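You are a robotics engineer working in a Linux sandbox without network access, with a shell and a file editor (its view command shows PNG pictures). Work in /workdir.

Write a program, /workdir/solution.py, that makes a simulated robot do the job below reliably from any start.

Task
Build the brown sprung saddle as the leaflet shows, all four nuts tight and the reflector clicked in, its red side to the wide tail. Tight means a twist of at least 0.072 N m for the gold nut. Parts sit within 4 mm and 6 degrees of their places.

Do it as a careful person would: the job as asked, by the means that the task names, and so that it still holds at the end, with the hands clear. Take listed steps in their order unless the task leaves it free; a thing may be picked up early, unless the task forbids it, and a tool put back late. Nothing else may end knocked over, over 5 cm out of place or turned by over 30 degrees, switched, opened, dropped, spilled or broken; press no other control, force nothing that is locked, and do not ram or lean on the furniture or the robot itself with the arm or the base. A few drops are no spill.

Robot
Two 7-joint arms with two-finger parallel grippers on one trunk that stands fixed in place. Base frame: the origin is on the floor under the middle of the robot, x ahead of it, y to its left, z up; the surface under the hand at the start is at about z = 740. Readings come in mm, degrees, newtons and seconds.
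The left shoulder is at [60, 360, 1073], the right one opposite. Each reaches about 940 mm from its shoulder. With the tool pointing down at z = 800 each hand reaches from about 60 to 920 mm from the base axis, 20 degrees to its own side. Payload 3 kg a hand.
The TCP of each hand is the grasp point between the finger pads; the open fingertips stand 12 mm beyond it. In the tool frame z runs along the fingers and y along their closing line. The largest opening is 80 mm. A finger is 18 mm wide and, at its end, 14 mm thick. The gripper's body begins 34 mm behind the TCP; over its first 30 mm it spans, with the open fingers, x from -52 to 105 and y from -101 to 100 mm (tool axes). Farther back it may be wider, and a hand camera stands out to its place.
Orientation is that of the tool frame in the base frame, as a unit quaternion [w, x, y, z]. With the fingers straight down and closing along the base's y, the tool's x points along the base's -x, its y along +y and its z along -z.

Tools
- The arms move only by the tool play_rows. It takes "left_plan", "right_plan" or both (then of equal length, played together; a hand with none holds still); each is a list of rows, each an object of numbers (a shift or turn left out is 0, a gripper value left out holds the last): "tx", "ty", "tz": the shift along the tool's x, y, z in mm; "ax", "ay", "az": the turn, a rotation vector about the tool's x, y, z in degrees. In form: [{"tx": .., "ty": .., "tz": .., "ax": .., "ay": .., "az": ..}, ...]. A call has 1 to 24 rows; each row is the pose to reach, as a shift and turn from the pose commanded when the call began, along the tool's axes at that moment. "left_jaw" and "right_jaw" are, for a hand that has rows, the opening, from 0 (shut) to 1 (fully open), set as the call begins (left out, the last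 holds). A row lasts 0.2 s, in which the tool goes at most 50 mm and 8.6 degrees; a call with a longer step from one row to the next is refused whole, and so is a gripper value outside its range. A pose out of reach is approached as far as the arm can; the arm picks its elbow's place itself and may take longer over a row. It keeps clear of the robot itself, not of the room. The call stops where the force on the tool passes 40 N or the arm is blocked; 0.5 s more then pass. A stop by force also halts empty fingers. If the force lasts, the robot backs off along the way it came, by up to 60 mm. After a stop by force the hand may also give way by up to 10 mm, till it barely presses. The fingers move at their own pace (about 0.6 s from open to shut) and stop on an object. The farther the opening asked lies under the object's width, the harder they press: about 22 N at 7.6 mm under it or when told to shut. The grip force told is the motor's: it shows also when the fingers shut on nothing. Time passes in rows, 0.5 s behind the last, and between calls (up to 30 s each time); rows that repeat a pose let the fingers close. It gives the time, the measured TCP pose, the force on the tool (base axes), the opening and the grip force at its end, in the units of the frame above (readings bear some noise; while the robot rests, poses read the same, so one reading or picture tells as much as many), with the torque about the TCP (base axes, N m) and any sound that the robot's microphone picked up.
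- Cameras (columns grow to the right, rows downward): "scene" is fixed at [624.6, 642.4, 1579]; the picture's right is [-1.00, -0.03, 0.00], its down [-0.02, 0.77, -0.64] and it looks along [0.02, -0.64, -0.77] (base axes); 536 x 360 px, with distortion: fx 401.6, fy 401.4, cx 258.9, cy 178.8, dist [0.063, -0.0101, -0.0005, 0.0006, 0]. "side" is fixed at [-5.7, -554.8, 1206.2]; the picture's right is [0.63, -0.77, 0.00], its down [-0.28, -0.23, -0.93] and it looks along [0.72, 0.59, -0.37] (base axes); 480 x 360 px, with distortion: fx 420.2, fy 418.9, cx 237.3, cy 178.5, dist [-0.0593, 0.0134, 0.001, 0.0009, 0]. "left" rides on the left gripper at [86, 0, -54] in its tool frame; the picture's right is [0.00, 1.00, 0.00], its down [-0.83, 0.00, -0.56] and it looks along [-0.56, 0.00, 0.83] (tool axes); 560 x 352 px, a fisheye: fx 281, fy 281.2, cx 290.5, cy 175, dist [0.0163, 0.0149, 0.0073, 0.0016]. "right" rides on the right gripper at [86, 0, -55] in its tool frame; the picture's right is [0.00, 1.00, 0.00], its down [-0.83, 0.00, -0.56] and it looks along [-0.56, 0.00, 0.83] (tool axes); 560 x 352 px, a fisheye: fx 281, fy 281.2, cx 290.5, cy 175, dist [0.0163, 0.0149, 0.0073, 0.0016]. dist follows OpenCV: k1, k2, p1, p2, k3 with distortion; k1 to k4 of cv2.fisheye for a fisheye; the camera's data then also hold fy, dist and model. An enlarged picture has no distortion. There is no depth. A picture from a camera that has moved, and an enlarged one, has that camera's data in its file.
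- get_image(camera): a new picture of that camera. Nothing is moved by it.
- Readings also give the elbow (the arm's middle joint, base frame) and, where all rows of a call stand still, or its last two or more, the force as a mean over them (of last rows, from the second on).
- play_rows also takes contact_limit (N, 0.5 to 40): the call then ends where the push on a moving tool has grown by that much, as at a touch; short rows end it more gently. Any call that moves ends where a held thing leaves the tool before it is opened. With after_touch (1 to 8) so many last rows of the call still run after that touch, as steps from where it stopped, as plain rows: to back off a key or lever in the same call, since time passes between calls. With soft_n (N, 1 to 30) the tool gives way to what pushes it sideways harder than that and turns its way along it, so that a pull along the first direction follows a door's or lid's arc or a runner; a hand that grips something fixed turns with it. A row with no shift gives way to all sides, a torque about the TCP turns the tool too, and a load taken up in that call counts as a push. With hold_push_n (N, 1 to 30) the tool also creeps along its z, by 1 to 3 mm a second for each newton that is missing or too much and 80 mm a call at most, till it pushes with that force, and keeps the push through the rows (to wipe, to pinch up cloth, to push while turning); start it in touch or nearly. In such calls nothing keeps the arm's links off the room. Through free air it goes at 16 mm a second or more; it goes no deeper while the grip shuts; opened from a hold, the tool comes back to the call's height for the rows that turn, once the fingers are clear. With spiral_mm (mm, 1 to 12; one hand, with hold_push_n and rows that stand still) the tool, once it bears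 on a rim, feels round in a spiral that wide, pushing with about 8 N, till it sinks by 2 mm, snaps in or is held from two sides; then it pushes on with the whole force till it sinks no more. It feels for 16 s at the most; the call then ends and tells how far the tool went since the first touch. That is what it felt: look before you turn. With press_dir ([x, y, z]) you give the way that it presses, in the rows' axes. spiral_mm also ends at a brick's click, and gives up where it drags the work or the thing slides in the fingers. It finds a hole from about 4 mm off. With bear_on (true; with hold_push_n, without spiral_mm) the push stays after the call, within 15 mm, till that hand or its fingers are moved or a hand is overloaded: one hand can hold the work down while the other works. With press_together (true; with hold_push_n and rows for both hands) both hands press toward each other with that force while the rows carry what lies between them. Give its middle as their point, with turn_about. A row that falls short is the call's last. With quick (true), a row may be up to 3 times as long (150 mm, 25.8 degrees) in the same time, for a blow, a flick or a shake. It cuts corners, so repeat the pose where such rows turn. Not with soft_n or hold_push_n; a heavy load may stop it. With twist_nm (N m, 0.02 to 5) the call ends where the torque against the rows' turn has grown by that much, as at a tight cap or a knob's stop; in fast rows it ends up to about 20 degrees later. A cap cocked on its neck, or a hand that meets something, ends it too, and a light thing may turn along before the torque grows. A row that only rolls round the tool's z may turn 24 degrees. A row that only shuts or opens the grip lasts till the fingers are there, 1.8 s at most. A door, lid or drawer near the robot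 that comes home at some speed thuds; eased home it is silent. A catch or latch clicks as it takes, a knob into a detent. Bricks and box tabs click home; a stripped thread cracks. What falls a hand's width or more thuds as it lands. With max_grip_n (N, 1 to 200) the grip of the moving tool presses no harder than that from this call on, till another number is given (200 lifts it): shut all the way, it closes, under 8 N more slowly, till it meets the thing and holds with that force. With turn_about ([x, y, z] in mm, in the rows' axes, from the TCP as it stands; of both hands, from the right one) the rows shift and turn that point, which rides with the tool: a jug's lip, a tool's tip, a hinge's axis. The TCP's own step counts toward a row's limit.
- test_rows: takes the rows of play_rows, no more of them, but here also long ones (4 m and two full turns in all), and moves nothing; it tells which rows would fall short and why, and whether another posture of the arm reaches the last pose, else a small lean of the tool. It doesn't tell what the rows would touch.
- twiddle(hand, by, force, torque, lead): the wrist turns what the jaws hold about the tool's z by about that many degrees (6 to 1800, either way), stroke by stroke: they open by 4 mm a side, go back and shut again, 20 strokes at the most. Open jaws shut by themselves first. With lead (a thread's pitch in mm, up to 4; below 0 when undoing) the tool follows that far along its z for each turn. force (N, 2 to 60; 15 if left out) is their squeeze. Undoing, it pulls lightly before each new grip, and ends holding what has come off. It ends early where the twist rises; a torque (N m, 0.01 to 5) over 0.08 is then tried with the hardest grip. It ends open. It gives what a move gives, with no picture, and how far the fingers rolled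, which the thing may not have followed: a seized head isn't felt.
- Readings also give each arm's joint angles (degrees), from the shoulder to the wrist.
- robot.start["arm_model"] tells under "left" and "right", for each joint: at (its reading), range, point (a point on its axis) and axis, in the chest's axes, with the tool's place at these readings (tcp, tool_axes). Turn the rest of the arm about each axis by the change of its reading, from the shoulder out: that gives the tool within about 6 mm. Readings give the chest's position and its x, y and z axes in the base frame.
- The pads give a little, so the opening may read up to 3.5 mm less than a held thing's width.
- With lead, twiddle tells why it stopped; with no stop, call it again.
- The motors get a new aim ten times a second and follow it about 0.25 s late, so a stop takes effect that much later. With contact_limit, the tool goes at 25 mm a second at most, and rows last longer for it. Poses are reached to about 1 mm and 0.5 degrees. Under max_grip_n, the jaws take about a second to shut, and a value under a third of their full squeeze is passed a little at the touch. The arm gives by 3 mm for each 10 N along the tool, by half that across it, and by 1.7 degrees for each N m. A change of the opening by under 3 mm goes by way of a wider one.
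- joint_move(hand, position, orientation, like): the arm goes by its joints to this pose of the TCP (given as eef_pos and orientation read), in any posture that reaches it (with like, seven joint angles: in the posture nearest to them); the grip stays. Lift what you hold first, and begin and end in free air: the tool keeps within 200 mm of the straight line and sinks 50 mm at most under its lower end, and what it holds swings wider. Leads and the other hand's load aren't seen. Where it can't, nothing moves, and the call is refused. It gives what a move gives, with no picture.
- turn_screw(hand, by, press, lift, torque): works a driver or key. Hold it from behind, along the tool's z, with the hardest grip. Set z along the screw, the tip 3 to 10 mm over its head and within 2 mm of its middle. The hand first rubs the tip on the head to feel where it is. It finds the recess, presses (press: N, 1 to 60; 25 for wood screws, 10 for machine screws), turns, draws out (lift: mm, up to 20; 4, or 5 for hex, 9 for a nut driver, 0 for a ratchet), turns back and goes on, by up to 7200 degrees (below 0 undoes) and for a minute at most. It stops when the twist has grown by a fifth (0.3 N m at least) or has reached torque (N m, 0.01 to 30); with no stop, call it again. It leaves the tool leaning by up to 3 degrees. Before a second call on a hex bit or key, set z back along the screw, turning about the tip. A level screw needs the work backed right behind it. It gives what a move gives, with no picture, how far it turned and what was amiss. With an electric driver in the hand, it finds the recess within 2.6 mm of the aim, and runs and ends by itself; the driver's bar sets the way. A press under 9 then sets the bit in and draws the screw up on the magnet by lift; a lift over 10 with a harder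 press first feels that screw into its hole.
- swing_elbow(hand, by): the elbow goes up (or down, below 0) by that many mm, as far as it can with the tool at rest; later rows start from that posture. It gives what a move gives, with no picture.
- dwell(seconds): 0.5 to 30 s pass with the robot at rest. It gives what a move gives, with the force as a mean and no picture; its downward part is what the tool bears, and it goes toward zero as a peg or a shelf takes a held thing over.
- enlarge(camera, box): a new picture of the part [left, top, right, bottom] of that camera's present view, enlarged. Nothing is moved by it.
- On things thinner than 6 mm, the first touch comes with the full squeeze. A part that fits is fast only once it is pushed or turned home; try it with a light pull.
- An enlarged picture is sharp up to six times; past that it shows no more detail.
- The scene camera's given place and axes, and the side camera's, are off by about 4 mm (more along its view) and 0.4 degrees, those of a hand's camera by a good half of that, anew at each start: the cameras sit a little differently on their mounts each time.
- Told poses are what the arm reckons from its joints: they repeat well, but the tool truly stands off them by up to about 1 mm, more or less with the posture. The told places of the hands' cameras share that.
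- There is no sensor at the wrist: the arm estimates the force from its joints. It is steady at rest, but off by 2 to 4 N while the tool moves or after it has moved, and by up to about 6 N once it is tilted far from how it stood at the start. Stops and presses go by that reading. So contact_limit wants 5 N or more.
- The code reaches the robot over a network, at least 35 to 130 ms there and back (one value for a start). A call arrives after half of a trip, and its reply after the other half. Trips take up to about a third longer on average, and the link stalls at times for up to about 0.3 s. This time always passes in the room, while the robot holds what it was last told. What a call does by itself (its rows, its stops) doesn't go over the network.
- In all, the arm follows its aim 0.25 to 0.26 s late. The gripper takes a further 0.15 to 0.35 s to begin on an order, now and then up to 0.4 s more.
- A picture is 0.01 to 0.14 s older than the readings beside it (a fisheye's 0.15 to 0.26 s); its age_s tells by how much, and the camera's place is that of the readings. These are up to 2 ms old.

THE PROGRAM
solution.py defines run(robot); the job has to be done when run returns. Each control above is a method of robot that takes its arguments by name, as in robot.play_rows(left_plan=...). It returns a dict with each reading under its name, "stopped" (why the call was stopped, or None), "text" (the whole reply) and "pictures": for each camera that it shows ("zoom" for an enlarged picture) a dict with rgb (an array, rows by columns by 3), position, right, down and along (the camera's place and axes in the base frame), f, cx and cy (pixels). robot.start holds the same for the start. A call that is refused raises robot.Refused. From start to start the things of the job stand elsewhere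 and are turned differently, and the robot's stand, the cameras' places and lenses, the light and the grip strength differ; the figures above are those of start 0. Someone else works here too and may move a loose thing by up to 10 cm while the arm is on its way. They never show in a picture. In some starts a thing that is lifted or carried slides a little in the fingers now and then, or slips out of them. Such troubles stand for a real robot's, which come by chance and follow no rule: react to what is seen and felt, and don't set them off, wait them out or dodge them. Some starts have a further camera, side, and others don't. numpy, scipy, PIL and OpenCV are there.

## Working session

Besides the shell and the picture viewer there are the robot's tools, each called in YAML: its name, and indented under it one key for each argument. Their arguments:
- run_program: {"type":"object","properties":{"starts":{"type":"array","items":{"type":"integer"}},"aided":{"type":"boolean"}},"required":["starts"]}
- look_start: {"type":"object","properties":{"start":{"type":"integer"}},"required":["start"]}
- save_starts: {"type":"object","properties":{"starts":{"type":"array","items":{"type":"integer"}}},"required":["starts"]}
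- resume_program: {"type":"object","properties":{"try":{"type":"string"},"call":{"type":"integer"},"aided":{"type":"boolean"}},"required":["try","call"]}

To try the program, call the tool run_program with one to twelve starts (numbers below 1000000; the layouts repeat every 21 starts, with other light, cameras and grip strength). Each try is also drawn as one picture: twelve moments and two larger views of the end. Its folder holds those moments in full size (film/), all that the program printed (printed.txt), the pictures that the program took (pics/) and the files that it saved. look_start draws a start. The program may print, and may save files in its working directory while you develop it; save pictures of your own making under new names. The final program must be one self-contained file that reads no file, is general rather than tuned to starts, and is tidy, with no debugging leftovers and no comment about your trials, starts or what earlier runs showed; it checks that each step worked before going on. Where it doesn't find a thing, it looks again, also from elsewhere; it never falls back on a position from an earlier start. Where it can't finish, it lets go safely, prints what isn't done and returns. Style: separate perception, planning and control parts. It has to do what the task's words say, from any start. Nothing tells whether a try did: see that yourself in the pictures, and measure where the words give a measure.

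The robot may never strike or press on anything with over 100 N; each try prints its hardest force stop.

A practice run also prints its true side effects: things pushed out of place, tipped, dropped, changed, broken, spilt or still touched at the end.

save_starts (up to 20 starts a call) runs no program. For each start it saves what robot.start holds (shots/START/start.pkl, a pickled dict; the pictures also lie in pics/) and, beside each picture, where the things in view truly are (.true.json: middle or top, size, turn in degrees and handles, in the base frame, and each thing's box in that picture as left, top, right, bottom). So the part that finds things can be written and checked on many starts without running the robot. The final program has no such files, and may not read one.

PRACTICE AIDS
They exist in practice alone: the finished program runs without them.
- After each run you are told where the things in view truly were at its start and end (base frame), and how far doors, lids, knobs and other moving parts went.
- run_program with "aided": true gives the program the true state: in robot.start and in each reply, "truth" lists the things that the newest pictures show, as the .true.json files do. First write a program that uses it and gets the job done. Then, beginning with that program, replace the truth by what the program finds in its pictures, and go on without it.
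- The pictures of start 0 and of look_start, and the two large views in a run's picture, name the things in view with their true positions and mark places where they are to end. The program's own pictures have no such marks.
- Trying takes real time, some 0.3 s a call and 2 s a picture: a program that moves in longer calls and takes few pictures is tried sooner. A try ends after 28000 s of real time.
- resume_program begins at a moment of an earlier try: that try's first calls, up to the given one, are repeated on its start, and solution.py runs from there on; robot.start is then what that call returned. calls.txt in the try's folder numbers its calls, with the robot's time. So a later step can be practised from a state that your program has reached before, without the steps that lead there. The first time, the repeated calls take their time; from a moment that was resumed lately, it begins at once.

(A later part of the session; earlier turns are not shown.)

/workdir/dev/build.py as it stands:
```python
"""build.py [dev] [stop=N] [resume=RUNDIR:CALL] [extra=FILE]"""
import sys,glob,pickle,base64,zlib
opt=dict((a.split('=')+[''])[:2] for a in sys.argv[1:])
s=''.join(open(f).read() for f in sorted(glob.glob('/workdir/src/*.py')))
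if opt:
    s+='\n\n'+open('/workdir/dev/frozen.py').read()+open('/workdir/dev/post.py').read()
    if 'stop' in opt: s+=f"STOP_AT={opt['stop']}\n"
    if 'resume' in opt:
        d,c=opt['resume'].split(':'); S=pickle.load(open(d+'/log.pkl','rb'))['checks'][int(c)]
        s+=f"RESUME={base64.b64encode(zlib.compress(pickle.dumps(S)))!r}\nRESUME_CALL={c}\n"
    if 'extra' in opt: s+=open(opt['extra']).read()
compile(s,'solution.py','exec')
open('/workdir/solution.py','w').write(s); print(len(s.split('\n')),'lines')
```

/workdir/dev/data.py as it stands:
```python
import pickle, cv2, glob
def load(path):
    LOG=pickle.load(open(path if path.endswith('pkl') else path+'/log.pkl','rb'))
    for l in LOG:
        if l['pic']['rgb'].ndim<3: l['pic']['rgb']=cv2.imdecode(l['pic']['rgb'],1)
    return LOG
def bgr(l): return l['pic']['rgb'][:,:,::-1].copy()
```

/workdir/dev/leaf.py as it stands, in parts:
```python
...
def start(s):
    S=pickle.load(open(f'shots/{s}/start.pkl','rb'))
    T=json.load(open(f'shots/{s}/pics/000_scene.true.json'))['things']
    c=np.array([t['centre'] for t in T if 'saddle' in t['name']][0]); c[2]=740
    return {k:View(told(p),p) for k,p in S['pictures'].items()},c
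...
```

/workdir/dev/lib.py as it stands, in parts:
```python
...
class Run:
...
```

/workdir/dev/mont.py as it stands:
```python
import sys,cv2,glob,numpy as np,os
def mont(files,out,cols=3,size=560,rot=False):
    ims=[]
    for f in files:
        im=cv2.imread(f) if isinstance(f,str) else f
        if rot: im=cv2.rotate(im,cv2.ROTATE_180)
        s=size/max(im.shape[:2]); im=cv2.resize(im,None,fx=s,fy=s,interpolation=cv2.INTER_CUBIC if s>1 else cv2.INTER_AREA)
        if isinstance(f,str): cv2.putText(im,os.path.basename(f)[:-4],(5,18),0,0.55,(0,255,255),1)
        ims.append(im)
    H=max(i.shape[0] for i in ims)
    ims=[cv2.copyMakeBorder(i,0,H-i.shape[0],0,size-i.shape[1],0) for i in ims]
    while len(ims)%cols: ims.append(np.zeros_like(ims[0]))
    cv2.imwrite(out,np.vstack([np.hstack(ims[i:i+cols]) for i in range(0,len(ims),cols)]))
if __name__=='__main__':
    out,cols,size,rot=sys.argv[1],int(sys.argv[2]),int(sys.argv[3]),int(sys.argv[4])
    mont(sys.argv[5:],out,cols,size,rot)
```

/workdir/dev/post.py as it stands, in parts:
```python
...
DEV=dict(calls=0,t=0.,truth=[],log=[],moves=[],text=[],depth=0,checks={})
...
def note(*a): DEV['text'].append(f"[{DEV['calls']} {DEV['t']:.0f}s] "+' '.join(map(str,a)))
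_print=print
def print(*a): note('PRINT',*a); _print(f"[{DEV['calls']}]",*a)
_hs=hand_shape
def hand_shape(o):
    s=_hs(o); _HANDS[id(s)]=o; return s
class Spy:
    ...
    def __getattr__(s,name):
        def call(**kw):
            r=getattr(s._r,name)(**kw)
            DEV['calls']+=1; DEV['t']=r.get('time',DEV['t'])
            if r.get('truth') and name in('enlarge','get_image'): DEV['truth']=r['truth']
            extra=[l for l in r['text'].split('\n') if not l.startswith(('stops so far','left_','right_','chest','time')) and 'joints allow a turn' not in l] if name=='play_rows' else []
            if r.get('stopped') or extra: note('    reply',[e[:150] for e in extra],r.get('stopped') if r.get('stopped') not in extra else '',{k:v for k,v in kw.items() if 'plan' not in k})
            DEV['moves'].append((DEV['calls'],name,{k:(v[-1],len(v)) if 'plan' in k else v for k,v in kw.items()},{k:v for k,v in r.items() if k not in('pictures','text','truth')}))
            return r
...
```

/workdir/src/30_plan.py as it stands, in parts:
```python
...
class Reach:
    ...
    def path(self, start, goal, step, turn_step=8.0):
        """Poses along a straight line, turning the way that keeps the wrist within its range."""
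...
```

```bash
cd /workdir; python3 - <<'E'
s=open('/workdir/dev/post.py').read()
s=s.replace("def print(*a): note('PRINT',*a); _print(f\"[{DEV['calls']}]\",*a)","""def print(*a):
    note('PRINT',*a); _print(f"[{DEV['calls']}]",*a); DEV['troubles']=DEV.get('troubles',0)+1
    if DEV['troubles']>MAXTROUBLE and sys._getframe(1).f_code.co_name=='install': raise RuntimeError('too many troubles')
MAXTROUBLE=5""")
s=s.replace("            DEV['calls']+=1; DEV['t']","            if DEV['calls']>1500: raise RuntimeError('too many calls')\n            DEV['calls']+=1; DEV['t']")
open('/workdir/dev/post.py','w').write(s)
s=open('/workdir/dev/build.py').read()
s=s.replace("    if 'resume' in opt:","    if 'max' in opt: s+=f\"MAXTROUBLE={opt['max']}\\n\"\n    if 'resume' in opt:")
open('/workdir/dev/build.py','w').write(s)
E
python3 dev/build.py dev
```

```text
1950 lines
```

run_program:
  starts: [5,3,0,7]
  aided: true

```text
start 5: the program ran to its end; ended at 1310 s after 787 calls; force stops 0; side effects: none; picture: runs/016_start5/film.png
truly, at the start (base frame, mm): wide coil spring middle [522.0, 407.0, 775.0], turned 151.0 degrees; large spring cap middle [410.0, 386.0, 758.0], turned -55.0 degrees; wide coil spring middle [480.0, 209.0, 775.0], turned -21.0 degrees; large spring cap middle [500.0, 310.0, 764.0], turned -90.0 degrees; slim coil spring middle [493.0, -292.0, 775.0], turned 36.0 degrees; small spring cap middle [358.0, 95.0, 746.0], turned -160.0 degrees; slim coil spring middle [490.0, -100.0, 775.0], turned 163.0 degrees; small spring cap middle [618.0, -254.0, 758.0], turned 105.0 degrees; rail frame middle [615.0, 295.0, 770.0], turned -90.0 degrees; gold nut middle [550.0, -140.0, 768.0], turned -90.0 degrees; gold nut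 middle [550.0, -195.0, 768.0], turned -73.0 degrees; gold nut middle [602.0, -140.0, 768.0], turned -56.0 degrees; gold nut middle [602.0, -195.0, 768.0], turned -39.0 degrees; tail reflector middle [410.0, -130.0, 772.0], turned 15.0 degrees; brown saddle middle [540.0, 50.0, 825.0], turned -90.0 degrees; saddle work board middle [540.0, 50.0, 777.0], turned -90.0 degrees
truly, at the end (base frame, mm): wide coil spring middle [484.0, 108.0, 853.0], turned 149.0 degrees; large spring cap middle [484.0, 108.0, 877.0], turned -57.0 degrees; wide coil spring middle [477.0, 0.0, 853.0], turned -21.0 degrees; large spring cap middle [478.0, -1.0, 877.0], turned -93.0 degrees; slim coil spring middle [600.0, 79.0, 853.0], turned 37.0 degrees; small spring cap middle [596.0, 13.0, 877.0], turned -175.0 degrees; slim coil spring middle [597.0, 14.0, 853.0], turned 163.0 degrees; small spring cap middle [601.0, 79.0, 877.0], turned 106.0 degrees; rail frame middle [538.0, 50.0, 892.0], turned -93.0 degrees; gold nut middle [485.0, 108.0, 893.0], turned -65.0 degrees; gold nut middle [601.0, 79.0, 893.0], turned -123.0 degrees; gold nut middle [597.0, 13.0, 893.0], turned 3.0 degrees; gold nut middle [478.0, -2.0, 893.0], turned -49.0 degrees; tail reflector middle [433.0, 56.0, 850.0], turned -93.0 degrees
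[787] The saddle is built.
calls 787 time 1309.5

start 3: the program ran to its end; ended at 1497 s after 827 calls; force stops 0; side effects: none; picture: runs/016_start3/film.png
truly, at the start (base frame, mm): wide coil spring middle [596.0, 111.0, 775.0], turned 96.0 degrees; large spring cap middle [566.0, 276.0, 758.0], turned 77.0 degrees; wide coil spring middle [508.0, 180.0, 763.0], turned -161.0 degrees; large spring cap middle [650.0, 260.0, 758.0], turned -74.0 degrees; slim coil spring middle [567.0, -283.0, 775.0], turned 2.0 degrees; small spring cap middle [649.0, -218.0, 760.0], turned -103.0 degrees; slim coil spring middle [545.0, -337.0, 775.0], turned 149.0 degrees; small spring cap middle [808.0, -238.0, 762.0], turned -62.0 degrees; rail frame middle [765.0, 195.0, 770.0], turned -90.0 degrees; gold nut middle [700.0, -240.0, 768.0], turned -90.0 degrees; gold nut middle [700.0, -295.0, 768.0], turned -73.0 degrees; gold nut middle [752.0, -240.0, 768.0], turned -56.0 degrees; gold nut middle [752.0, -295.0, 768.0], turned -39.0 degrees; tail reflector middle [757.0, -377.0, 772.0], turned 131.0 degrees; brown saddle middle [690.0, -50.0, 825.0], turned -90.0 degrees; saddle work board middle [690.0, -50.0, 777.0], turned -90.0 degrees
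truly, at the end (base frame, mm): wide coil spring middle [632.0, -104.0, 853.0], turned 99.0 degrees; large spring cap middle [632.0, -105.0, 877.0], turned 58.0 degrees; wide coil spring middle [634.0, 5.0, 853.0], turned -163.0 degrees; large spring cap middle [635.0, 5.0, 877.0], turned -75.0 degrees; slim coil spring middle [753.0, -19.0, 853.0], turned 36.0 degrees; small spring cap middle [750.0, -85.0, 877.0], turned -100.0 degrees; slim coil spring middle [751.0, -84.0, 853.0], turned 148.0 degrees; small spring cap middle [752.0, -19.0, 877.0], turned -43.0 degrees; rail frame middle [691.0, -51.0, 892.0], turned -91.0 degrees; gold nut middle [633.0, -105.0, 893.0], turned -74.0 degrees; gold nut middle [752.0, -19.0, 893.0], turned -96.0 degrees; gold nut middle [635.0, 5.0, 893.0], turned 0.0 degrees; gold nut middle [751.0, -85.0, 893.0], turned -72.0 degrees; tail reflector middle [586.0, -49.0, 850.0], turned -91.0 degrees
[177] large cap: it has slipped out of the fingers
[827] The saddle is built.
calls 827 time 1497.0

start 0: the program ran to its end; ended at 1503 s after 858 calls; force stops 0; side effects: none; picture: runs/016_start0/film.png
truly, at the start (base frame, mm): wide coil spring middle [593.0, 236.0, 775.0], turned -177.0 degrees; large spring cap middle [641.0, 168.0, 761.0], turned -73.0 degrees; wide coil spring middle [557.0, 320.0, 775.0], turned -168.0 degrees; large spring cap middle [625.0, 298.0, 758.0], turned 167.0 degrees; slim coil spring middle [633.0, -316.0, 775.0], turned 6.0 degrees; small spring cap middle [862.0, -226.0, 749.0], turned -54.0 degrees; slim coil spring middle [629.0, -222.0, 775.0], turned 28.0 degrees; small spring cap middle [551.0, -338.0, 758.0], turned 81.0 degrees; rail frame middle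 [765.0, 245.0, 770.0], turned -90.0 degrees; gold nut middle [700.0, -190.0, 768.0], turned -90.0 degrees; gold nut middle [700.0, -245.0, 768.0], turned -73.0 degrees; gold nut middle [752.0, -190.0, 768.0], turned -56.0 degrees; gold nut middle [752.0, -245.0, 768.0], turned -39.0 degrees; tail reflector middle [808.0, -170.0, 772.0], turned -119.0 degrees; brown saddle middle [690.0, 0.0, 825.0], turned -90.0 degrees; saddle work board middle [690.0, 0.0, 777.0], turned -90.0 degrees
truly, at the end (base frame, mm): wide coil spring middle [629.0, -51.0, 853.0], turned -180.0 degrees; large spring cap middle [628.0, -51.0, 877.0], turned -90.0 degrees; wide coil spring middle [631.0, 58.0, 853.0], turned -174.0 degrees; large spring cap middle [632.0, 58.0, 877.0], turned 165.0 degrees; slim coil spring middle [748.0, 33.0, 853.0], turned 7.0 degrees; small spring cap middle [746.0, -33.0, 877.0], turned -77.0 degrees; slim coil spring middle [746.0, -32.0, 853.0], turned 37.0 degrees; small spring cap middle [748.0, 33.0, 877.0], turned 79.0 degrees; rail frame middle [687.0, 2.0, 892.0], turned -92.0 degrees; gold nut middle [747.0, -33.0, 893.0], turned -164.0 degrees; gold nut middle [631.0, 59.0, 893.0], turned -35.0 degrees; gold nut middle [628.0, -51.0, 893.0], turned 8.0 degrees; gold nut middle [749.0, 33.0, 893.0], turned -108.0 degrees; tail reflector middle [582.0, 5.0, 850.0], turned -91.0 degrees
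[858] The saddle is built.
calls 858 time 1502.6

start 7: the program ran to its end; ended at 1790 s after 901 calls; force stops 0; side effects: none; picture: runs/016_start7/film.png
truly, at the start (base frame, mm): wide coil spring middle [602.0, 98.0, 775.0], turned 76.0 degrees; large spring cap middle [663.0, 224.0, 758.0], turned 110.0 degrees; wide coil spring middle [593.0, 247.0, 775.0], turned -27.0 degrees; large spring cap middle [672.0, 75.0, 758.0], turned -108.0 degrees; slim coil spring middle [557.0, -347.0, 763.0], turned -161.0 degrees; small spring cap middle [661.0, -364.0, 758.0], turned 89.0 degrees; slim coil spring middle [849.0, -394.0, 775.0], turned -29.0 degrees; small spring cap middle [674.0, -439.0, 758.0], turned -77.0 degrees; rail frame middle [815.0, 145.0, 770.0], turned -90.0 degrees; gold nut middle [750.0, -290.0, 768.0], turned -90.0 degrees; gold nut middle [750.0, -345.0, 768.0], turned -73.0 degrees; gold nut middle [802.0, -290.0, 768.0], turned -56.0 degrees; gold nut middle [802.0, -345.0, 768.0], turned -39.0 degrees; tail reflector middle [746.0, -407.0, 772.0], turned -166.0 degrees; brown saddle middle [740.0, -100.0, 825.0], turned -90.0 degrees; saddle work board middle [740.0, -100.0, 777.0], turned -90.0 degrees
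truly, at the end (base frame, mm): wide coil spring middle [678.0, -150.0, 853.0], turned 70.0 degrees; large spring cap middle [680.0, -41.0, 877.0], turned 108.0 degrees; wide coil spring middle [680.0, -42.0, 853.0], turned -24.0 degrees; large spring cap middle [678.0, -150.0, 877.0], turned -50.0 degrees; slim coil spring middle [796.0, -131.0, 853.0], turned -164.0 degrees; small spring cap middle [796.0, -131.0, 877.0], turned 87.0 degrees; slim coil spring middle [797.0, -66.0, 853.0], turned -61.0 degrees; small spring cap middle [797.0, -66.0, 877.0], turned -79.0 degrees; rail frame middle [736.0, -97.0, 892.0], turned -90.0 degrees; gold nut middle [678.0, -151.0, 893.0], turned -69.0 degrees; gold nut middle [798.0, -66.0, 893.0], turned -45.0 degrees; gold nut middle [804.0, -235.0, 756.0], turned -63.0 degrees; gold nut middle [680.0, -41.0, 893.0], turned 24.0 degrees; tail reflector middle [746.0, -407.0, 772.0], turned -166.0 degrees; brown saddle middle [739.0, -97.0, 825.0], turned -91.0 degrees; saddle work board middle [740.0, -100.0, 777.0], turned -90.0 degrees
[410] nut: it has slipped out of the fingers
[679] nut: none is to be found where a hand can take it
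[760] nut: none is to be found where a hand can take it
[820] nut: none is to be found where a hand can take it
[898] nut: none is to be found where a hand can take it
[901] nut: the left arm could not get to its place
 try: _run(Spy(robot))
         ~~~~^^^^^^^^^^^^
  File "solution.py", line 1800, in run
    while steps and builder.install(*steps[0]):
                    ~~~~~~~~~~~~~~~^^^^^^^^^^^
  File "solution.py", line 1926, in install
    return _install(self,kind,seat)
  File "solution.py", line 1568, in install
    print(f"{kind.name}: {trouble}")
    ~~~~~^^^^^^^^^^^^^^^^^^^^^^^^^^^
  File "solution.py", line 1855, in print
    if DEV['troubles']>MAXTROUBLE and sys._getframe(1).f_code.co_name=='install': raise RuntimeError('too many troubles')
                                                                                  ^^^^^^^^^^^^^^^^^^^^^^^^^^^^^^^^^^^^^^^
RuntimeError: too many troubles

calls 901 time 1789.5
```

```bash
cd /workdir; ls runs | tail -5; grep -n "PRINT\|=====" runs/016_start7/dev.txt | cut -c1-150; awk '/^\[40[0-9] /,/^\[44[0-9] /' runs/016_start7/dev.txt | cut -c1-230 | head -60
```

```text
015_start5
016_start0
016_start3
016_start5
016_start7
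29:[23 28s] ========= wide spring [-60.  55.  23.]
45:[44 86s] ========= wide spring [-60. -55.  23.]
60:[65 127s] ========= slim spring [58. 33. 23.]
76:[85 164s] ========= slim spring [ 58. -33.  23.]
90:[105 199s] ========= large cap [-60.  55.  47.]
108:[126 239s] ========= large cap [-60. -55.  47.]
126:[146 274s] ========= small cap [58. 33. 47.]
141:[167 313s] ========= small cap [ 58. -33.  47.]
155:[187 345s] ========= rail frame [-1.  0. 56.]
170:[208 380s] ========= nut [-60.  55.  63.]
235:[305 560s] ========= nut [-60. -55.  63.]
300:[399 727s] ========= nut [58. 33. 63.]
314:[410 747s] PRINT nut: it has slipped out of the fingers
429:[591 1058s] ========= nut [ 58. -33.  63.]
485:[679 1263s] PRINT nut: none is to be found where a hand can take it
552:[760 1457s] PRINT nut: none is to be found where a hand can take it
591:[820 1596s] PRINT nut: none is to be found where a hand can take it
654:[898 1781s] PRINT nut: none is to be found where a hand can take it
659:[901 1790s] PRINT nut: the left arm could not get to its place
[403 733s] #142 fit_part/refit 0s nut [ 803.  -288.6  768.2] tilt 0 sup 0.68 err [1.  1.4 0.2] truetilt 0 dyaw 1 moved [ 0.8 -0.2  0.3]
[403 733s] #143 spot_parts/inspect 1s 
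        nut [ 803.  -288.6  768.2] tilt 1 sup 0.68 err [1.  1.4 0.2] truetilt 0 dyaw 1
[403 733s] #144 polished/inspect 1s nut [ 803.  -288.6  768.2] tilt 1 sup 0.68 err [1.  1.4 0.2] truetilt 0 dyaw 1 moved [0. 0. 0.]
[403 733s] #145 plan_pick/choose 0s [ 803.  -288.6  768.2] cost 4.7 right lean 1 turn 95 str 666 griplean 0 skew 0 spare False
[405 738s] #146 fit_part/pick_up 0s nut [ 802.4 -288.5  768.3] tilt 0 sup 0.68 err [0.4 1.5 0.3] truetilt 0 dyaw 0 moved [-0.6  0.1  0.1]
[407 741s]    ease True short [ 0.8 -0.4  0.1] F [0.5, 0.5, -1.1] w 24.6
[408 743s]    jaws 12.1 grip 41.2 F [0.4, 0.2, -1.0] off [ 0.8 -0.4 -0.3]
[410 747s]     reply ['heard: thud', 'stopped in row 11 (right hand): the held thing left the tool; the commanded pose is now the measured one']  {}
[410 747s] PRINT nut: it has slipped out of the fingers
[410 747s] #147 plan_pick/choose 0s [999.8 352.4 747.2] NONE
[410 747s] #148 plan_pick/choose 0s [1014.6  363.   731.5] NONE
[410 747s] #149 plan_pick/choose 0s [ 750.1 -343.4  767.9] cost 4.3 right lean 1 turn 76 str 611 griplean 0 skew 0 spare False
[410 747s] #150 plan_pick/choose 0s [809.6 -78.2 831.8] NONE
[414 753s] #151 fit_part/refit 0s nut [ 750.8 -343.5  768.1] tilt 0 sup 0.70 err [0.8 1.5 0.1] truetilt 0 dyaw 0 moved [ 0.7 -0.1  0.2]
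[414 753s] #152 spot_parts/inspect 1s 
        nut [ 750.8 -343.5  768.1] tilt 0 sup 0.70 err [0.8 1.5 0.1] truetilt 0 dyaw 1
[414 753s] #153 polished/inspect 1s nut [ 750.8 -343.5  768.1] tilt 0 sup 0.70 err [0.8 1.5 0.1] truetilt 0 dyaw 1 moved [0. 0. 0.]
[414 753s] #154 plan_pick/choose 0s [ 750.8 -343.5  768.1] cost 4.3 right lean 0 turn 78 str 611 griplean 0 skew 0 spare False
[416 757s] #155 fit_part/pick_up 0s nut [ 750.5 -343.7  768.1] tilt 0 sup 0.74 err [0.5 1.3 0.1] truetilt 0 dyaw 0 moved [-0.3 -0.3  0.1]
[418 760s]    ease True short [0.4 0.1 0.1] F [-0.3, 1.9, 0.2] w 25.0
[419 761s]    jaws 12.1 grip 40.7 F [0.4, 1.6, 0.1] off [ 0.4 -0.   0.1]
[424 769s] #156 fit_held/line_up 0s moved [ 1.5 -0.   0.3] axis [0.  0.2 0. ] nut [771.8 -58.4 920.6] tilt 0 sup 0.79 err [-0.2 -0.4  0.6] truetilt 0 dyaw -0
[424 769s] #157 fit_saddle/line_up 0s moved [ 1.6 -1.3 -0.1] -0.2 sup 0.85 n 51 err [0.5 0.6 0.4] yaw -1.1/-2.0
[426 772s]     reply ["stopped in row 5 (right hand): the force on the tool changed by as much as was asked; the commanded pose now lies on the row's line, as far along as t"]  {'contact_limit': 8}
[426 772s]    ease False short [ 0.  -0.2  5.3] F [-0.8, 0.2, 0.5] w 12.1
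[428 776s]    screw 120 step 8 got 120 T 0.0 F [0.2, 3.2, 3.0] w 12.1 off [-0.2  0.9  0.6]
[430 780s] #158 plan_strokes/tighten 0s nut z 70.18 sweep 60 cost 5.8 right lean 7 turn 69 str 689
[434 786s] #159 fit_part/tighten 0s nut [797.2 -67.3 900.2] tilt 0 sup 0.68 err [0.2 0.7 0.2] truetilt 0 dyaw -0 moved [ 0.1  0.2 -0.3]
[436 789s]    ease True short [ 0.3  0.2 -0.1] F [0.4, 1.4, -1.4] w 24.6
[437 790s]    jaws 12.1 grip 40.1 F [-0.1, 0.8, -1.2] off [0.3 0.2 0. ]
[438 792s]    screw 60 step 8 got 60 T -0.01 F [0.6, 0.5, 0.7] w 12.1 off [0.4 0.  0.2]
[440 796s]    jaws 12.1 grip 41.0 F [-0.5, 1.7, -1.6] off [ 0.1 -0.2 -0.2]
```

View /workdir/runs/016_start5/film.png

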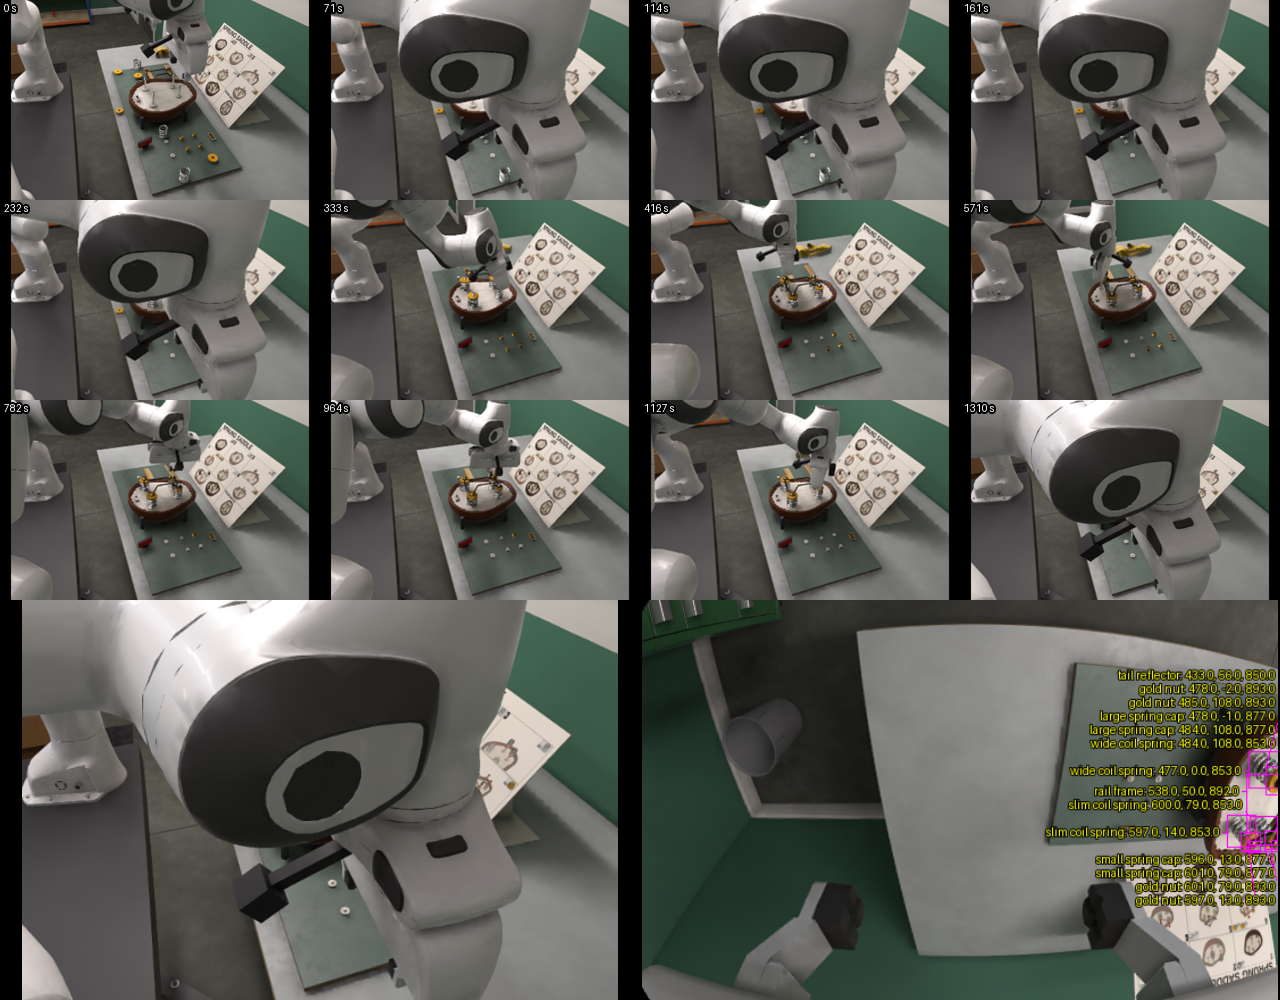

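```bash
cd /workdir; sed -n 429,486p runs/016_start7/dev.txt | cut -c1-170; sed -n 654,662p runs/016_start7/dev.txt | cut -c1-300
```

```text
[591 1058s] ========= nut [ 58. -33.  63.]
[591 1058s] #174 plan_pick/choose 0s [999.8 352.4 747.2] NONE
[591 1058s] #175 plan_pick/choose 0s [1014.6  363.   731.5] NONE
[591 1058s] #176 plan_pick/choose 0s [809.6 -78.2 831.8] NONE
[596 1068s] #177 fit_part/refit 0s nut [1014.1  363.3  730.9] tilt 179 sup 0.06 err [ 216.1  429.3 -162.1] truetilt 0 dyaw 29 moved [-0.5  0.3 -0.6]
[596 1068s] #178 spot_parts/inspect 3s 
[596 1068s] #179 plan_pick/choose 0s [999.8 352.4 747.2] NONE
[596 1068s] #180 plan_pick/choose 0s [809.6 -78.2 831.8] NONE
[600 1076s] #181 fit_part/refit 0s nut [1000.1  353.8  746.1] tilt 176 sup 0.07 err [ 202.1  419.8 -146.9] truetilt 0 dyaw -29 moved [ 0.3  1.4 -1.1]
[600 1076s] #182 spot_parts/inspect 2s 
[600 1076s] #183 plan_pick/choose 0s [809.6 -78.2 831.8] NONE
[605 1090s] #184 fit_part/refit 0s nut [809.4 -76.7 830.9] tilt 0 sup 0.16 err [ 11.4 -10.7 -62.1] truetilt 0 dyaw 15 moved [-0.1  1.5 -0.9]
[605 1090s] #185 spot_parts/inspect 1s 
[610 1101s] #186 fit_part/refit 0s large cap [960.6 355.1 754.5] tilt 33 sup 0.12 err [ 280.6  396.1 -122.5] truetilt 0 moved [ 0.4  4.8 -2.1]
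[610 1101s] #187 spot_parts/inspect 5s 
        reflector [1018.   430.1  748.3] tilt 76 sup 0.33 err [272.  837.1 -23.7] truetilt 0 dyaw 68
[614 1110s] #188 fit_part/refit 0s large cap [924.1 345.2 762.6] tilt 140 sup 0.11 err [ 244.1  386.2 -114.4] truetilt 0 moved [ 0.6 -2.7  1. ]
[614 1110s] #189 spot_parts/inspect 8s 
[618 1122s] #190 fit_part/refit 0s large cap [887.5 362.6 741.5] tilt 6 sup 0.08 err [ 207.5  403.6 -135.5] truetilt 0 moved [ 0.2 -0.7 -2.8]
[618 1122s] #191 spot_parts/inspect 4s 
[635 1152s] #192 spot_parts/_chart 13s 
        nut [869.2 353.7 734.6] tilt 30 sup 0.27 err [  71.2  419.7 -158.4] truetilt 0 dyaw 19
        nut [1019.7  358.8  751.2] tilt 168 sup 0.26 err [ 221.7  424.8 -141.8] truetilt 0 dyaw 26
        reflector [ 889.4 -110.7  771. ] tilt 11 sup 0.31 err [143.4 296.3  -1. ] truetilt 0 dyaw 77
        reflector [ 746.  -405.1  772. ] tilt 2 sup 0.65 err [0.  1.9 0. ] truetilt 0 dyaw 0
        reflector [889.5 -82.2 768.8] tilt 12 sup 0.25 err [143.5 324.8  -3.2] truetilt 0 dyaw -105
        reflector [1006.7  341.7  769.6] tilt 11 sup 0.32 err [260.7 748.7  -2.4] truetilt 0 dyaw 1
        reflector [899.8 339.9 753.9] tilt 92 sup 0.32 err [153.8 746.9 -18.1] truetilt 0 dyaw 163
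[635 1152s] #193 plan_pick/choose 0s [869.2 353.7 734.6] NONE
[635 1152s] #194 plan_pick/choose 0s [1019.7  358.8  751.2] NONE
[640 1174s] #195 fit_part/refit 0s nut [867.7 355.4 734.1] tilt 30 sup 0.12 err [  69.7  421.4 -158.9] truetilt 0 dyaw 30 moved [-1.5  1.8 -0.5]
[640 1174s] #196 spot_parts/inspect 4s 
        reflector [926.8 345.2 761.6] tilt 16 sup 0.34 err [180.8 752.2 -10.4] truetilt 0 dyaw -9
[640 1174s] #197 plan_pick/choose 0s [1019.7  358.8  751.2] NONE
[644 1184s] #198 fit_part/refit 0s nut [1019.7  357.2  751.4] tilt 168 sup 0.03 err [ 221.7  423.2 -141.6] truetilt 0 dyaw 26 moved [-0.  -1.6  0.2]
[644 1184s] #199 spot_parts/inspect 4s 
[661 1215s] #200 spot_parts/_chart 10s 
        reflector [ 747.9 -405.8  771.2] tilt 0 sup 0.65 err [ 1.9  1.2 -0.8] truetilt 0 dyaw 0
        reflector [ 777.2 -203.6  824.6] tilt 6 sup 0.28 err [ 31.2 203.4  52.6] truetilt 0 dyaw 2
        reflector [899.6 343.5 756.6] tilt 7 sup 0.41 err [153.6 750.5 -15.4] truetilt 0 dyaw -17
        reflector [ 874.8 -144.   754.6] tilt 88 sup 0.42 err [128.8 263.  -17.4] truetilt 0 dyaw -167
[674 1242s] #201 spot_parts/_chart 11s 
        nut [ 804.4 -234.9  754.4] tilt 11 sup 0.53 err [ 0.4  0.1 -1.6] truetilt 0 dyaw -26
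        nut [914.7 358.3 751.9] tilt 167 sup 0.27 err [ 116.7  424.3 -141.1] truetilt 0 dyaw -4
        nut [981.  349.5 751.9] tilt 6 sup 0.27 err [ 183.   415.5 -141.1] truetilt 0 dyaw -1
        reflector [1003.2  334.   760.3] tilt 5 sup 0.32 err [257.2 741.  -11.7] truetilt 0 dyaw 5
        reflector [ 776.6 -202.3  784.4] tilt 4 sup 0.26 err [ 30.6 204.7  12.4] truetilt 0 dyaw 5
        reflector [923.2 334.4 765.4] tilt 23 sup 0.44 err [177.2 741.4  -6.6] truetilt 0 dyaw -48
[674 1242s] #202 plan_pick/choose 0s [ 804.4 -234.9  754.4] NONE
[674 1242s] #203 plan_pick/choose 0s [914.7 358.3 751.9] NONE
[674 1242s] #204 plan_pick/choose 0s [981.  349.5 751.9] NONE
[679 1263s] #205 fit_part/refit 0s nut [ 803.7 -234.2  756.6] tilt 9 sup 0.40 err [-0.3  0.8  0.6] truetilt 0 dyaw -30 moved [-0.8  0.7  2.2]
[679 1263s] #206 spot_parts/inspect 1s 
        nut [ 803.8 -234.3  756.4] tilt 1 sup 0.76 err [-0.2  0.7  0.4] truetilt 0 dyaw -1
[679 1263s] #207 polished/inspect 1s nut [ 803.8 -234.3  756.4] tilt 1 sup 0.76 err [-0.2  0.7  0.4] truetilt 0 dyaw -1 moved [0. 0. 0.]
[679 1263s] #208 plan_pick/choose 0s [ 803.8 -234.3  756.4] NONE
[679 1263s] PRINT nut: none is to be found where a hand can take it
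[679 1263s] #209 plan_pick/choose 0s [914.7 358.3 751.9] NONE
[898 1781s] PRINT nut: none is to be found where a hand can take it
[898 1781s] #318 plan_pick/choose 0s [ 803.8 -234.3  756.4] NONE
[899 1788s]     reply ['left hand out of reach, approached as far as the arm can: row 11 (row 11: joint 1 at its end (1 is at the shoulder); short by 3.0 mm and 1.0 degrees)'] None {'left_jaw': 1.0}
[900 1789s]     reply ['left hand out of reach, approached as far as the arm can: row 1 (row 1: joint 1 at its end (1 is at the shoulder); short by 26.0 mm and 7.0 degrees)'] None {'left_jaw': 1.0}
[901 1790s]     reply ['left hand out of reach, approached as far as the arm can: row 1 (row 1: joint 1 at its end (1 is at the shoulder); short by 25.0 mm and 7.0 degrees)'] None {'left_jaw': 1.0}
[901 1790s] PRINT nut: the left arm could not get to its place
[901 1790s] Traceback (most recent call last):
  File "solution.py", line 1563, in install
    part = self.scene.on(kind, seat) or self.bring(kind, seat)
```

```bash
cd /workdir; sed -n 170,236p runs/016_start7/dev.txt | cut -c1-170 | grep -v "jaws"; grep -A12 "PRINT large" runs/016_start3/dev.txt | cut -c1-200;  grep -B6 "PRINT large" runs/016_start3/dev.txt | cut -c1-200
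```

```text
[208 380s] ========= nut [-60.  55.  63.]
[208 380s] #97 plan_pick/choose 0s [999.8 352.4 747.2] NONE
[208 380s] #98 plan_pick/choose 0s [ 750.5 -288.6  765.4] NONE
[208 380s] #99 plan_pick/choose 0s [ 749.9 -343.3  765.2] NONE
[208 380s] #100 plan_pick/choose 0s [ 799.7 -288.6  768.8] NONE
[208 380s] #101 plan_pick/choose 0s [1014.6  363.   731.5] NONE
[208 380s] #102 plan_pick/choose 0s [ 802.9 -343.8  768. ] cost 3.8 right lean 0 turn -9 str 661 griplean 0 skew 0 spare False
[213 392s] #103 fit_part/refit 0s nut [ 803. -344.  768.] tilt 0 sup 0.66 err [1. 1. 0.] truetilt 0 dyaw 0 moved [ 0.  -0.2  0. ]
[213 392s] #104 spot_parts/inspect 1s 
        nut [ 803. -344.  768.] tilt 0 sup 0.66 err [1. 1. 0.] truetilt 0 dyaw 0
        reflector [ 855.3 -323.5  778.5] tilt 4 sup 0.31 err [109.3  83.5   6.5] truetilt 0 dyaw -101
[213 392s] #105 polished/inspect 1s nut [ 803. -344.  768.] tilt 0 sup 0.66 err [1. 1. 0.] truetilt 0 dyaw 0 moved [0. 0. 0.]
[213 392s] #106 plan_pick/choose 0s [ 803. -344.  768.] cost 2.3 right lean 0 turn -9 str 662 griplean 0 skew 0 spare False
[215 396s] #107 fit_part/pick_up 0s nut [ 802.8 -344.2  768.1] tilt 0 sup 0.64 err [0.8 0.8 0.1] truetilt 0 dyaw 0 moved [-0.1 -0.2  0.1]
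[217 399s]    ease True short [-0.4  0.1  0.1] F [0.0, -0.5, -1.0] w 24.6
[223 408s] #108 fit_held/line_up 0s moved [ 0.9 -0.  -0.7] axis [-0.1 -0.1  0. ] nut [656.9 -37.3 920.6] tilt 0 sup 0.82 err [-0.1 -0.3  0.6] truetilt 0 dyaw -0
[223 408s] #109 fit_saddle/line_up 0s moved [-0.   1.1  0.6] -0.1 sup 0.83 n 57 err [0.5 1.2 0.1] yaw -0.1/0.0
[225 412s]     reply ["stopped in row 6 (right hand): the force on the tool changed by as much as was asked; the commanded pose now lies on the row's line, as far along a
[225 412s]    ease False short [-0.4 -0.5  5.6] F [0.4, 1.2, -0.5] w 12.1
[227 416s]    screw 120 step 8 got 120 T -0.06 F [-1.8, 3.4, 1.1] w 12.1 off [0.2 1.2 0.7]
[229 419s] #110 plan_strokes/tighten 0s nut z 70.18 sweep 180 cost 2.2 right lean 0 turn 130 str 610
[234 427s] #111 fit_part/tighten 0s nut [680.5 -43.3 900.4] tilt 0 sup 0.71 err [0.5 0.7 0.4] truetilt 0 dyaw -0 moved [-0.1  0.4  0.2]
[236 430s]    ease True short [ 0.6  0.2 -0.1] F [0.4, 1.4, -0.4] w 24.2
[238 434s]    screw 180 step 18 got 180 T 0.19 F [0.4, 1.4, -1.8] w 12.1 off [0.2 0.1 0.1]
[241 441s]    screw 180 step 18 got 180 T 0.11 F [-2.8, 2.1, -0.7] w 12.1 off [0.6 0.6 0.6]
[244 448s]    screw 180 step 18 got 180 T 0.04 F [0.6, 1.2, -1.0] w 12.1 off [ 0.3  0.5 -0. ]
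[247 454s]    screw 180 step 18 got 180 T 0.08 F [-2.5, 1.7, -0.7] w 12.1 off [0.6 0.5 0.3]
[249 458s] #112 plan_strokes/tighten 0s nut z 67.68 sweep 180 cost 2.2 right lean 0 turn 130 str 610
[254 466s] #113 fit_part/tighten 0s nut [680.6 -42.6 897.8] tilt 0 sup 0.72 err [ 0.6  1.4 -0.2] truetilt 0 dyaw 0 moved [0.1 0.6 0.1]
[256 469s]    ease True short [-0.2  0.2 -0.8] F [-0.8, 1.9, -0.6] w 24.6
[258 473s]    screw 180 step 18 got 180 T 0.14 F [-1.5, -1.9, -0.7] w 12.1 off [ 0.6 -0.1 -0.4]
[261 480s]    screw 180 step 18 got 180 T -0.05 F [-1.1, 3.0, -1.1] w 12.1 off [-0.1  1.  -0.5]
[264 487s]    screw 180 step 18 got 180 T -0.02 F [-1.3, 0.0, -0.4] w 12.1 off [0.2 0.5 0. ]
[267 494s]    screw 180 step 18 got 180 T 0.12 F [-1.4, 2.9, -0.4] w 12.1 off [-0.5  1.5 -0.1]
[269 497s] #114 plan_strokes/tighten 0s nut z 65.18 sweep 120 cost 4.1 right lean 0 turn 189 str 611
[274 507s] #115 fit_part/tighten 0s nut [680.1 -41.9 895.4] tilt 0 sup 0.72 err [0.1 1.1 0.4] truetilt 0 dyaw -0 moved [-0.5  0.7  0.2]
[276 510s]    ease True short [ 0.4  0.4 -0.9] F [0.5, 0.2, -0.8] w 23.4
[278 513s]    screw 120 step 18 got 120 T 0.04 F [-0.8, 0.2, -0.8] w 12.1 off [ 0.3 -0.1 -0.7]
[281 519s]    screw 120 step 18 got 120 T 0.03 F [-1.8, 1.1, -1.6] w 12.1 off [0.5 0.4 0.3]
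[284 525s]    screw 120 step 18 got 120 T 0.15 F [1.2, 2.1, -0.3] w 12.1 off [ 0.2 -0.2 -0.1]
[287 530s]    screw 120 step 18 got 120 T -0.07 F [-1.7, -0.8, 0.1] w 12.1 off [ 0.1 -0.4 -0.2]
[290 539s]    screw 120 step 7.5 got 120 T 0.03 F [0.5, 0.1, -2.4] w 12.1 off [ 0.2  0.3 -0.5]
[293 545s]     reply ['stopped in row 4 (right hand): the torque grew by the amount asked; the commanded pose is now the measured one']  {'twist_nm': 0.2}
[293 545s]    screw 120 step 4 got 11 T 0.08 F [1.7, 2.0, -0.6] w 12.1 off [0. 0. 0.]
[295 548s] #116 plan_strokes/tighten 0s nut z 63.06 sweep 60 cost 4.0 right lean 0 turn 178 str 610
[299 551s] #117 fit_part/tighten 0s nut [680.  -41.7 893.2] tilt 0 sup 0.72 err [-0.   0.3  0.2] truetilt 0 dyaw 0 moved [-0.1  0.2  0.2]
[301 554s]    ease True short [0.2 0.5 0.4] F [0.0, 0.7, -0.4] w 24.2
[303 556s]     reply ['stopped in row 3 (right hand): the torque grew by the amount asked; the commanded pose is now the measured one']  {'twist_nm': 0.2}
[303 556s]    screw 60 step 4 got 6 T 0.09 F [1.9, 0.9, -0.7] w 12.1 off [0. 0. 0.]
[305 560s] ========= nut [-60. -55.  63.]
[305 560s] #118 plan_pick/choose 0s [999.8 352.4 747.2] NONE
[177 359s] PRINT large cap: it has slipped out of the fingers
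[177 359s] #91 plan_pick/choose 2s [601.3  75.  758.5] cost 11.0 left lean 28 turn -60 str 470 griplean 28 skew 0 spare True
[181 366s] #92 fit_part/refit 0s large cap [602.3  75.1 759.3] tilt 3 sup 0.06 err [ -26.7   70.1 -117.7] truetilt 0 moved [1.  0.1 0.8]
[181 366s] #93 spot_parts/inspect 2s 
        reflector [691.7 182.9 774.7] tilt 4 sup 0.44 err [-65.3 559.9   2.7] truetilt 0 dyaw -38
        reflector [709.   67.2 783.1] tilt 11 sup 0.30 err [-48.  444.2  11.1] truetilt 0 dyaw -148
        reflector [718.4 157.9 780.2] tilt 4 sup 0.26 err [-38.6 534.9   8.2] truetilt 0 dyaw -100
        reflector [720.6  -2.3 856.8] tilt 5 sup 0.30 err [-36.4 374.7  84.8] truetilt 0 dyaw -61
[198 393s] #94 spot_parts/_chart 14s 
        large cap [572.  236.1 760.3] tilt 2 sup 0.59 err [0.  0.1 2.3] truetilt 0
        small cap [ 808.6 -236.6  761.1] tilt 26 sup 0.64 err [ 0.6  1.4 -0.9] truetilt 30
        small cap [ 648.6 -216.4  760.4] tilt 8 sup 0.58 err [-0.4  1.6  0.4] truetilt 14
        large cap [951.6 417.4 744. ] tilt 154 sup 0.38 err [379.6 181.4 -14. ] truetilt 0
[170 343s] #88 polished/inspect 2s large cap [565.5 276.8 757.5] tilt 0 sup 0.62 err [-0.5  0.8 -0.5] truetilt 0 moved [-0. -0.  0.]
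[170 343s] #89 plan_pick/choose 1s [565.5 276.8 757.5] cost 0.0 left lean 0 turn -0 str 434 griplean 0 skew 0 spare False
[172 349s] #90 fit_part/pick_up 0s large cap [565.4 276.8 757.5] tilt 0 sup 0.72 err [-0.6  0.8 -0.5] truetilt 0 moved [-0.1  0.  -0. ]
[174 352s]    ease True short [-0.   0.4 -0.3] F [-1.3, 1.0, 1.3] w 54.9
[175 354s]    jaws 40.5 grip 39.4 F [-0.3, 0.5, 1.0] off [-0.   0.3 -0.2]
[177 359s]     reply ['heard: thud', 'stopped in row 12 (left hand): the held thing left the tool; the commanded pose is now the measured one']  {}
[177 359s] PRINT large cap: it has slipped out of the fingers
```

```bash
cd /workdir; cat > /tmp/c.py <<'E'
import sys; sys.path.insert(0,'dev')
from lib import *
R=Run('016_start7')
for m in R.moves:
    if 886<=m[0]<=901 and m[1]=='play_rows' and 'left_plan' in m[2]: print(m[0],m[2]['left_plan'][1],m[3]['left_eef_pos'],m[3]['left_orientation'],m[3]['left_joint angles'],m[3]['left_elbow'])
for run in ('016_start5','016_start3','016_start0','016_start7'):
    R=Run(run)
    for h in ('left','right'):
        J=np.array([m[3][h+'_joint angles'] for m in R.moves if m[1]=='play_rows']); E=np.array([m[3][h+'_elbow'] for m in R.moves if m[1]=='play_rows'])
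        print(run,h,J.min(0).round(),J.max(0).round(),'elbow z',E[:,2].min())
import pickle
S=pickle.load(open('shots/0/start.pkl','rb')); print(S['arm_model']['left']['range'])
E
python3 /tmp/c.py; grep -c "out of reach" runs/016*/dev.txt; grep "out of reach\|blocked" runs/016*/dev.txt | cut -c1-260 | head
```

```text
887 5 [887.5, 307.6, 855.1] [0.131, 0.0, 0.991, -0.002] [158.0, -73.6, -128.4, 55.3, -58.9, 56.9, 23.7] [379.0, 418.9, 1113.1]
889 6 [886.3, 407.3, 855.2] [0.131, 0.0, 0.991, -0.002] [150.0, -74.0, -127.0, 56.0, -58.4, 56.5, 16.2] [368.1, 462.0, 1112.9]
891 5 [870.3, 448.5, 843.8] [0.131, 0.001, 0.991, 0.0] [144.0, -72.8, -127.0, 61.9, -59.4, 53.9, 15.3] [355.0, 493.0, 1119.0]
893 6 [870.6, 348.8, 843.0] [0.131, 0.0, 0.991, 0.0] [150.5, -71.9, -127.0, 64.0, -61.8, 53.9, 24.6] [367.0, 458.0, 1124.1]
895 7 [904.2, 400.5, 869.3] [0.255, -0.169, 0.951, -0.048] [147.2, -70.6, -131.4, 65.4, -64.8, 36.2, 45.1] [359.0, 478.9, 1127.1]
897 6 [933.8, 306.1, 886.2] [0.256, -0.168, 0.951, -0.046] [160.4, -75.1, -130.8, 50.9, -64.5, 42.9, 46.7] [381.9, 407.9, 1102.1]
899 17 [786.0, 91.2, 1022.0] [0.053, 0.485, 0.873, 0.027] [163.6, -76.1, -88.6, 61.0, -83.0, 92.9, -13.0] [377.0, 367.8, 1151.1]
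900 6 [784.8, 89.1, 1023.1] [0.052, 0.487, 0.871, 0.027] [163.8, -76.0, -88.6, 60.9, -82.9, 93.1, -13.2] [376.9, 366.0, 1152.1]
901 6 [783.6, 88.9, 1024.3] [0.052, 0.491, 0.869, 0.027] [163.6, -75.9, -88.5, 61.3, -82.9, 93.1, -13.5] [377.1, 368.1, 1152.1]
016_start5 left [-140.  -44.   -9.   52.  -54.  -13. -128.] [ 40.  73. 137. 172.  42.  89.  58.] elbow z 1100.1
016_start5 right [   3.  -50.  -42.   85.  -38.    8. -176.] [ 84.  43.  16. 163.  31.  78. 100.] elbow z 1260.9
016_start3 left [-20. -39. -16.  53. -13.  18. -70.] [ 29.  60.  29. 148.   4.  83.  40.] elbow z 1160.0
016_start3 right [ -30.  -39.  -16.   49.  -31.   19. -144.] [ 57.  66.  39. 148.  12.  82.  98.] elbow z 1127.9
016_start0 left [-26. -39. -15.  77. -23.  16. -89.] [ 32.  54.  47. 147.   8.  71.  41.] elbow z 1192.9
016_start0 right [  -4.  -46.  -37.   38.  -26.    4. -157.] [ 65.  68.  27. 147.  30.  79. 107.] elbow z 1113.0
016_start7 left [  -3.  -76. -133.   39.  -83.    9.  -82.] [164.  70.  21. 148.  63.  93.  58.] elbow z 1102.1
016_start7 right [ -10.  -41.  -26.   38.  -15.   18. -158.] [ 48.  64.  16. 147.  20.  85.  68.] elbow z 1138.8
[[-164.0, 164.0], [-99.0, 99.0], [-164.0, 164.0], [6.0, 174.0], [-164.0, 164.0], [-33.0, 179.0], [-209.0, 119.0]]
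runs/016_start0/dev.txt:0
runs/016_start3/dev.txt:0
runs/016_start5/dev.txt:0
runs/016_start7/dev.txt:3
runs/016_start7/dev.txt:[899 1788s]     reply ['left hand out of reach, approached as far as the arm can: row 11 (row 11: joint 1 at its end (1 is at the shoulder); short by 3.0 mm and 1.0 degrees)'] None {'left_jaw': 1.0}
runs/016_start7/dev.txt:[900 1789s]     reply ['left hand out of reach, approached as far as the arm can: row 1 (row 1: joint 1 at its end (1 is at the shoulder); short by 26.0 mm and 7.0 degrees)'] None {'left_jaw': 1.0}
runs/016_start7/dev.txt:[901 1790s]     reply ['left hand out of reach, approached as far as the arm can: row 1 (row 1: joint 1 at its end (1 is at the shoulder); short by 25.0 mm and 7.0 degrees)'] None {'left_jaw': 1.0}
```

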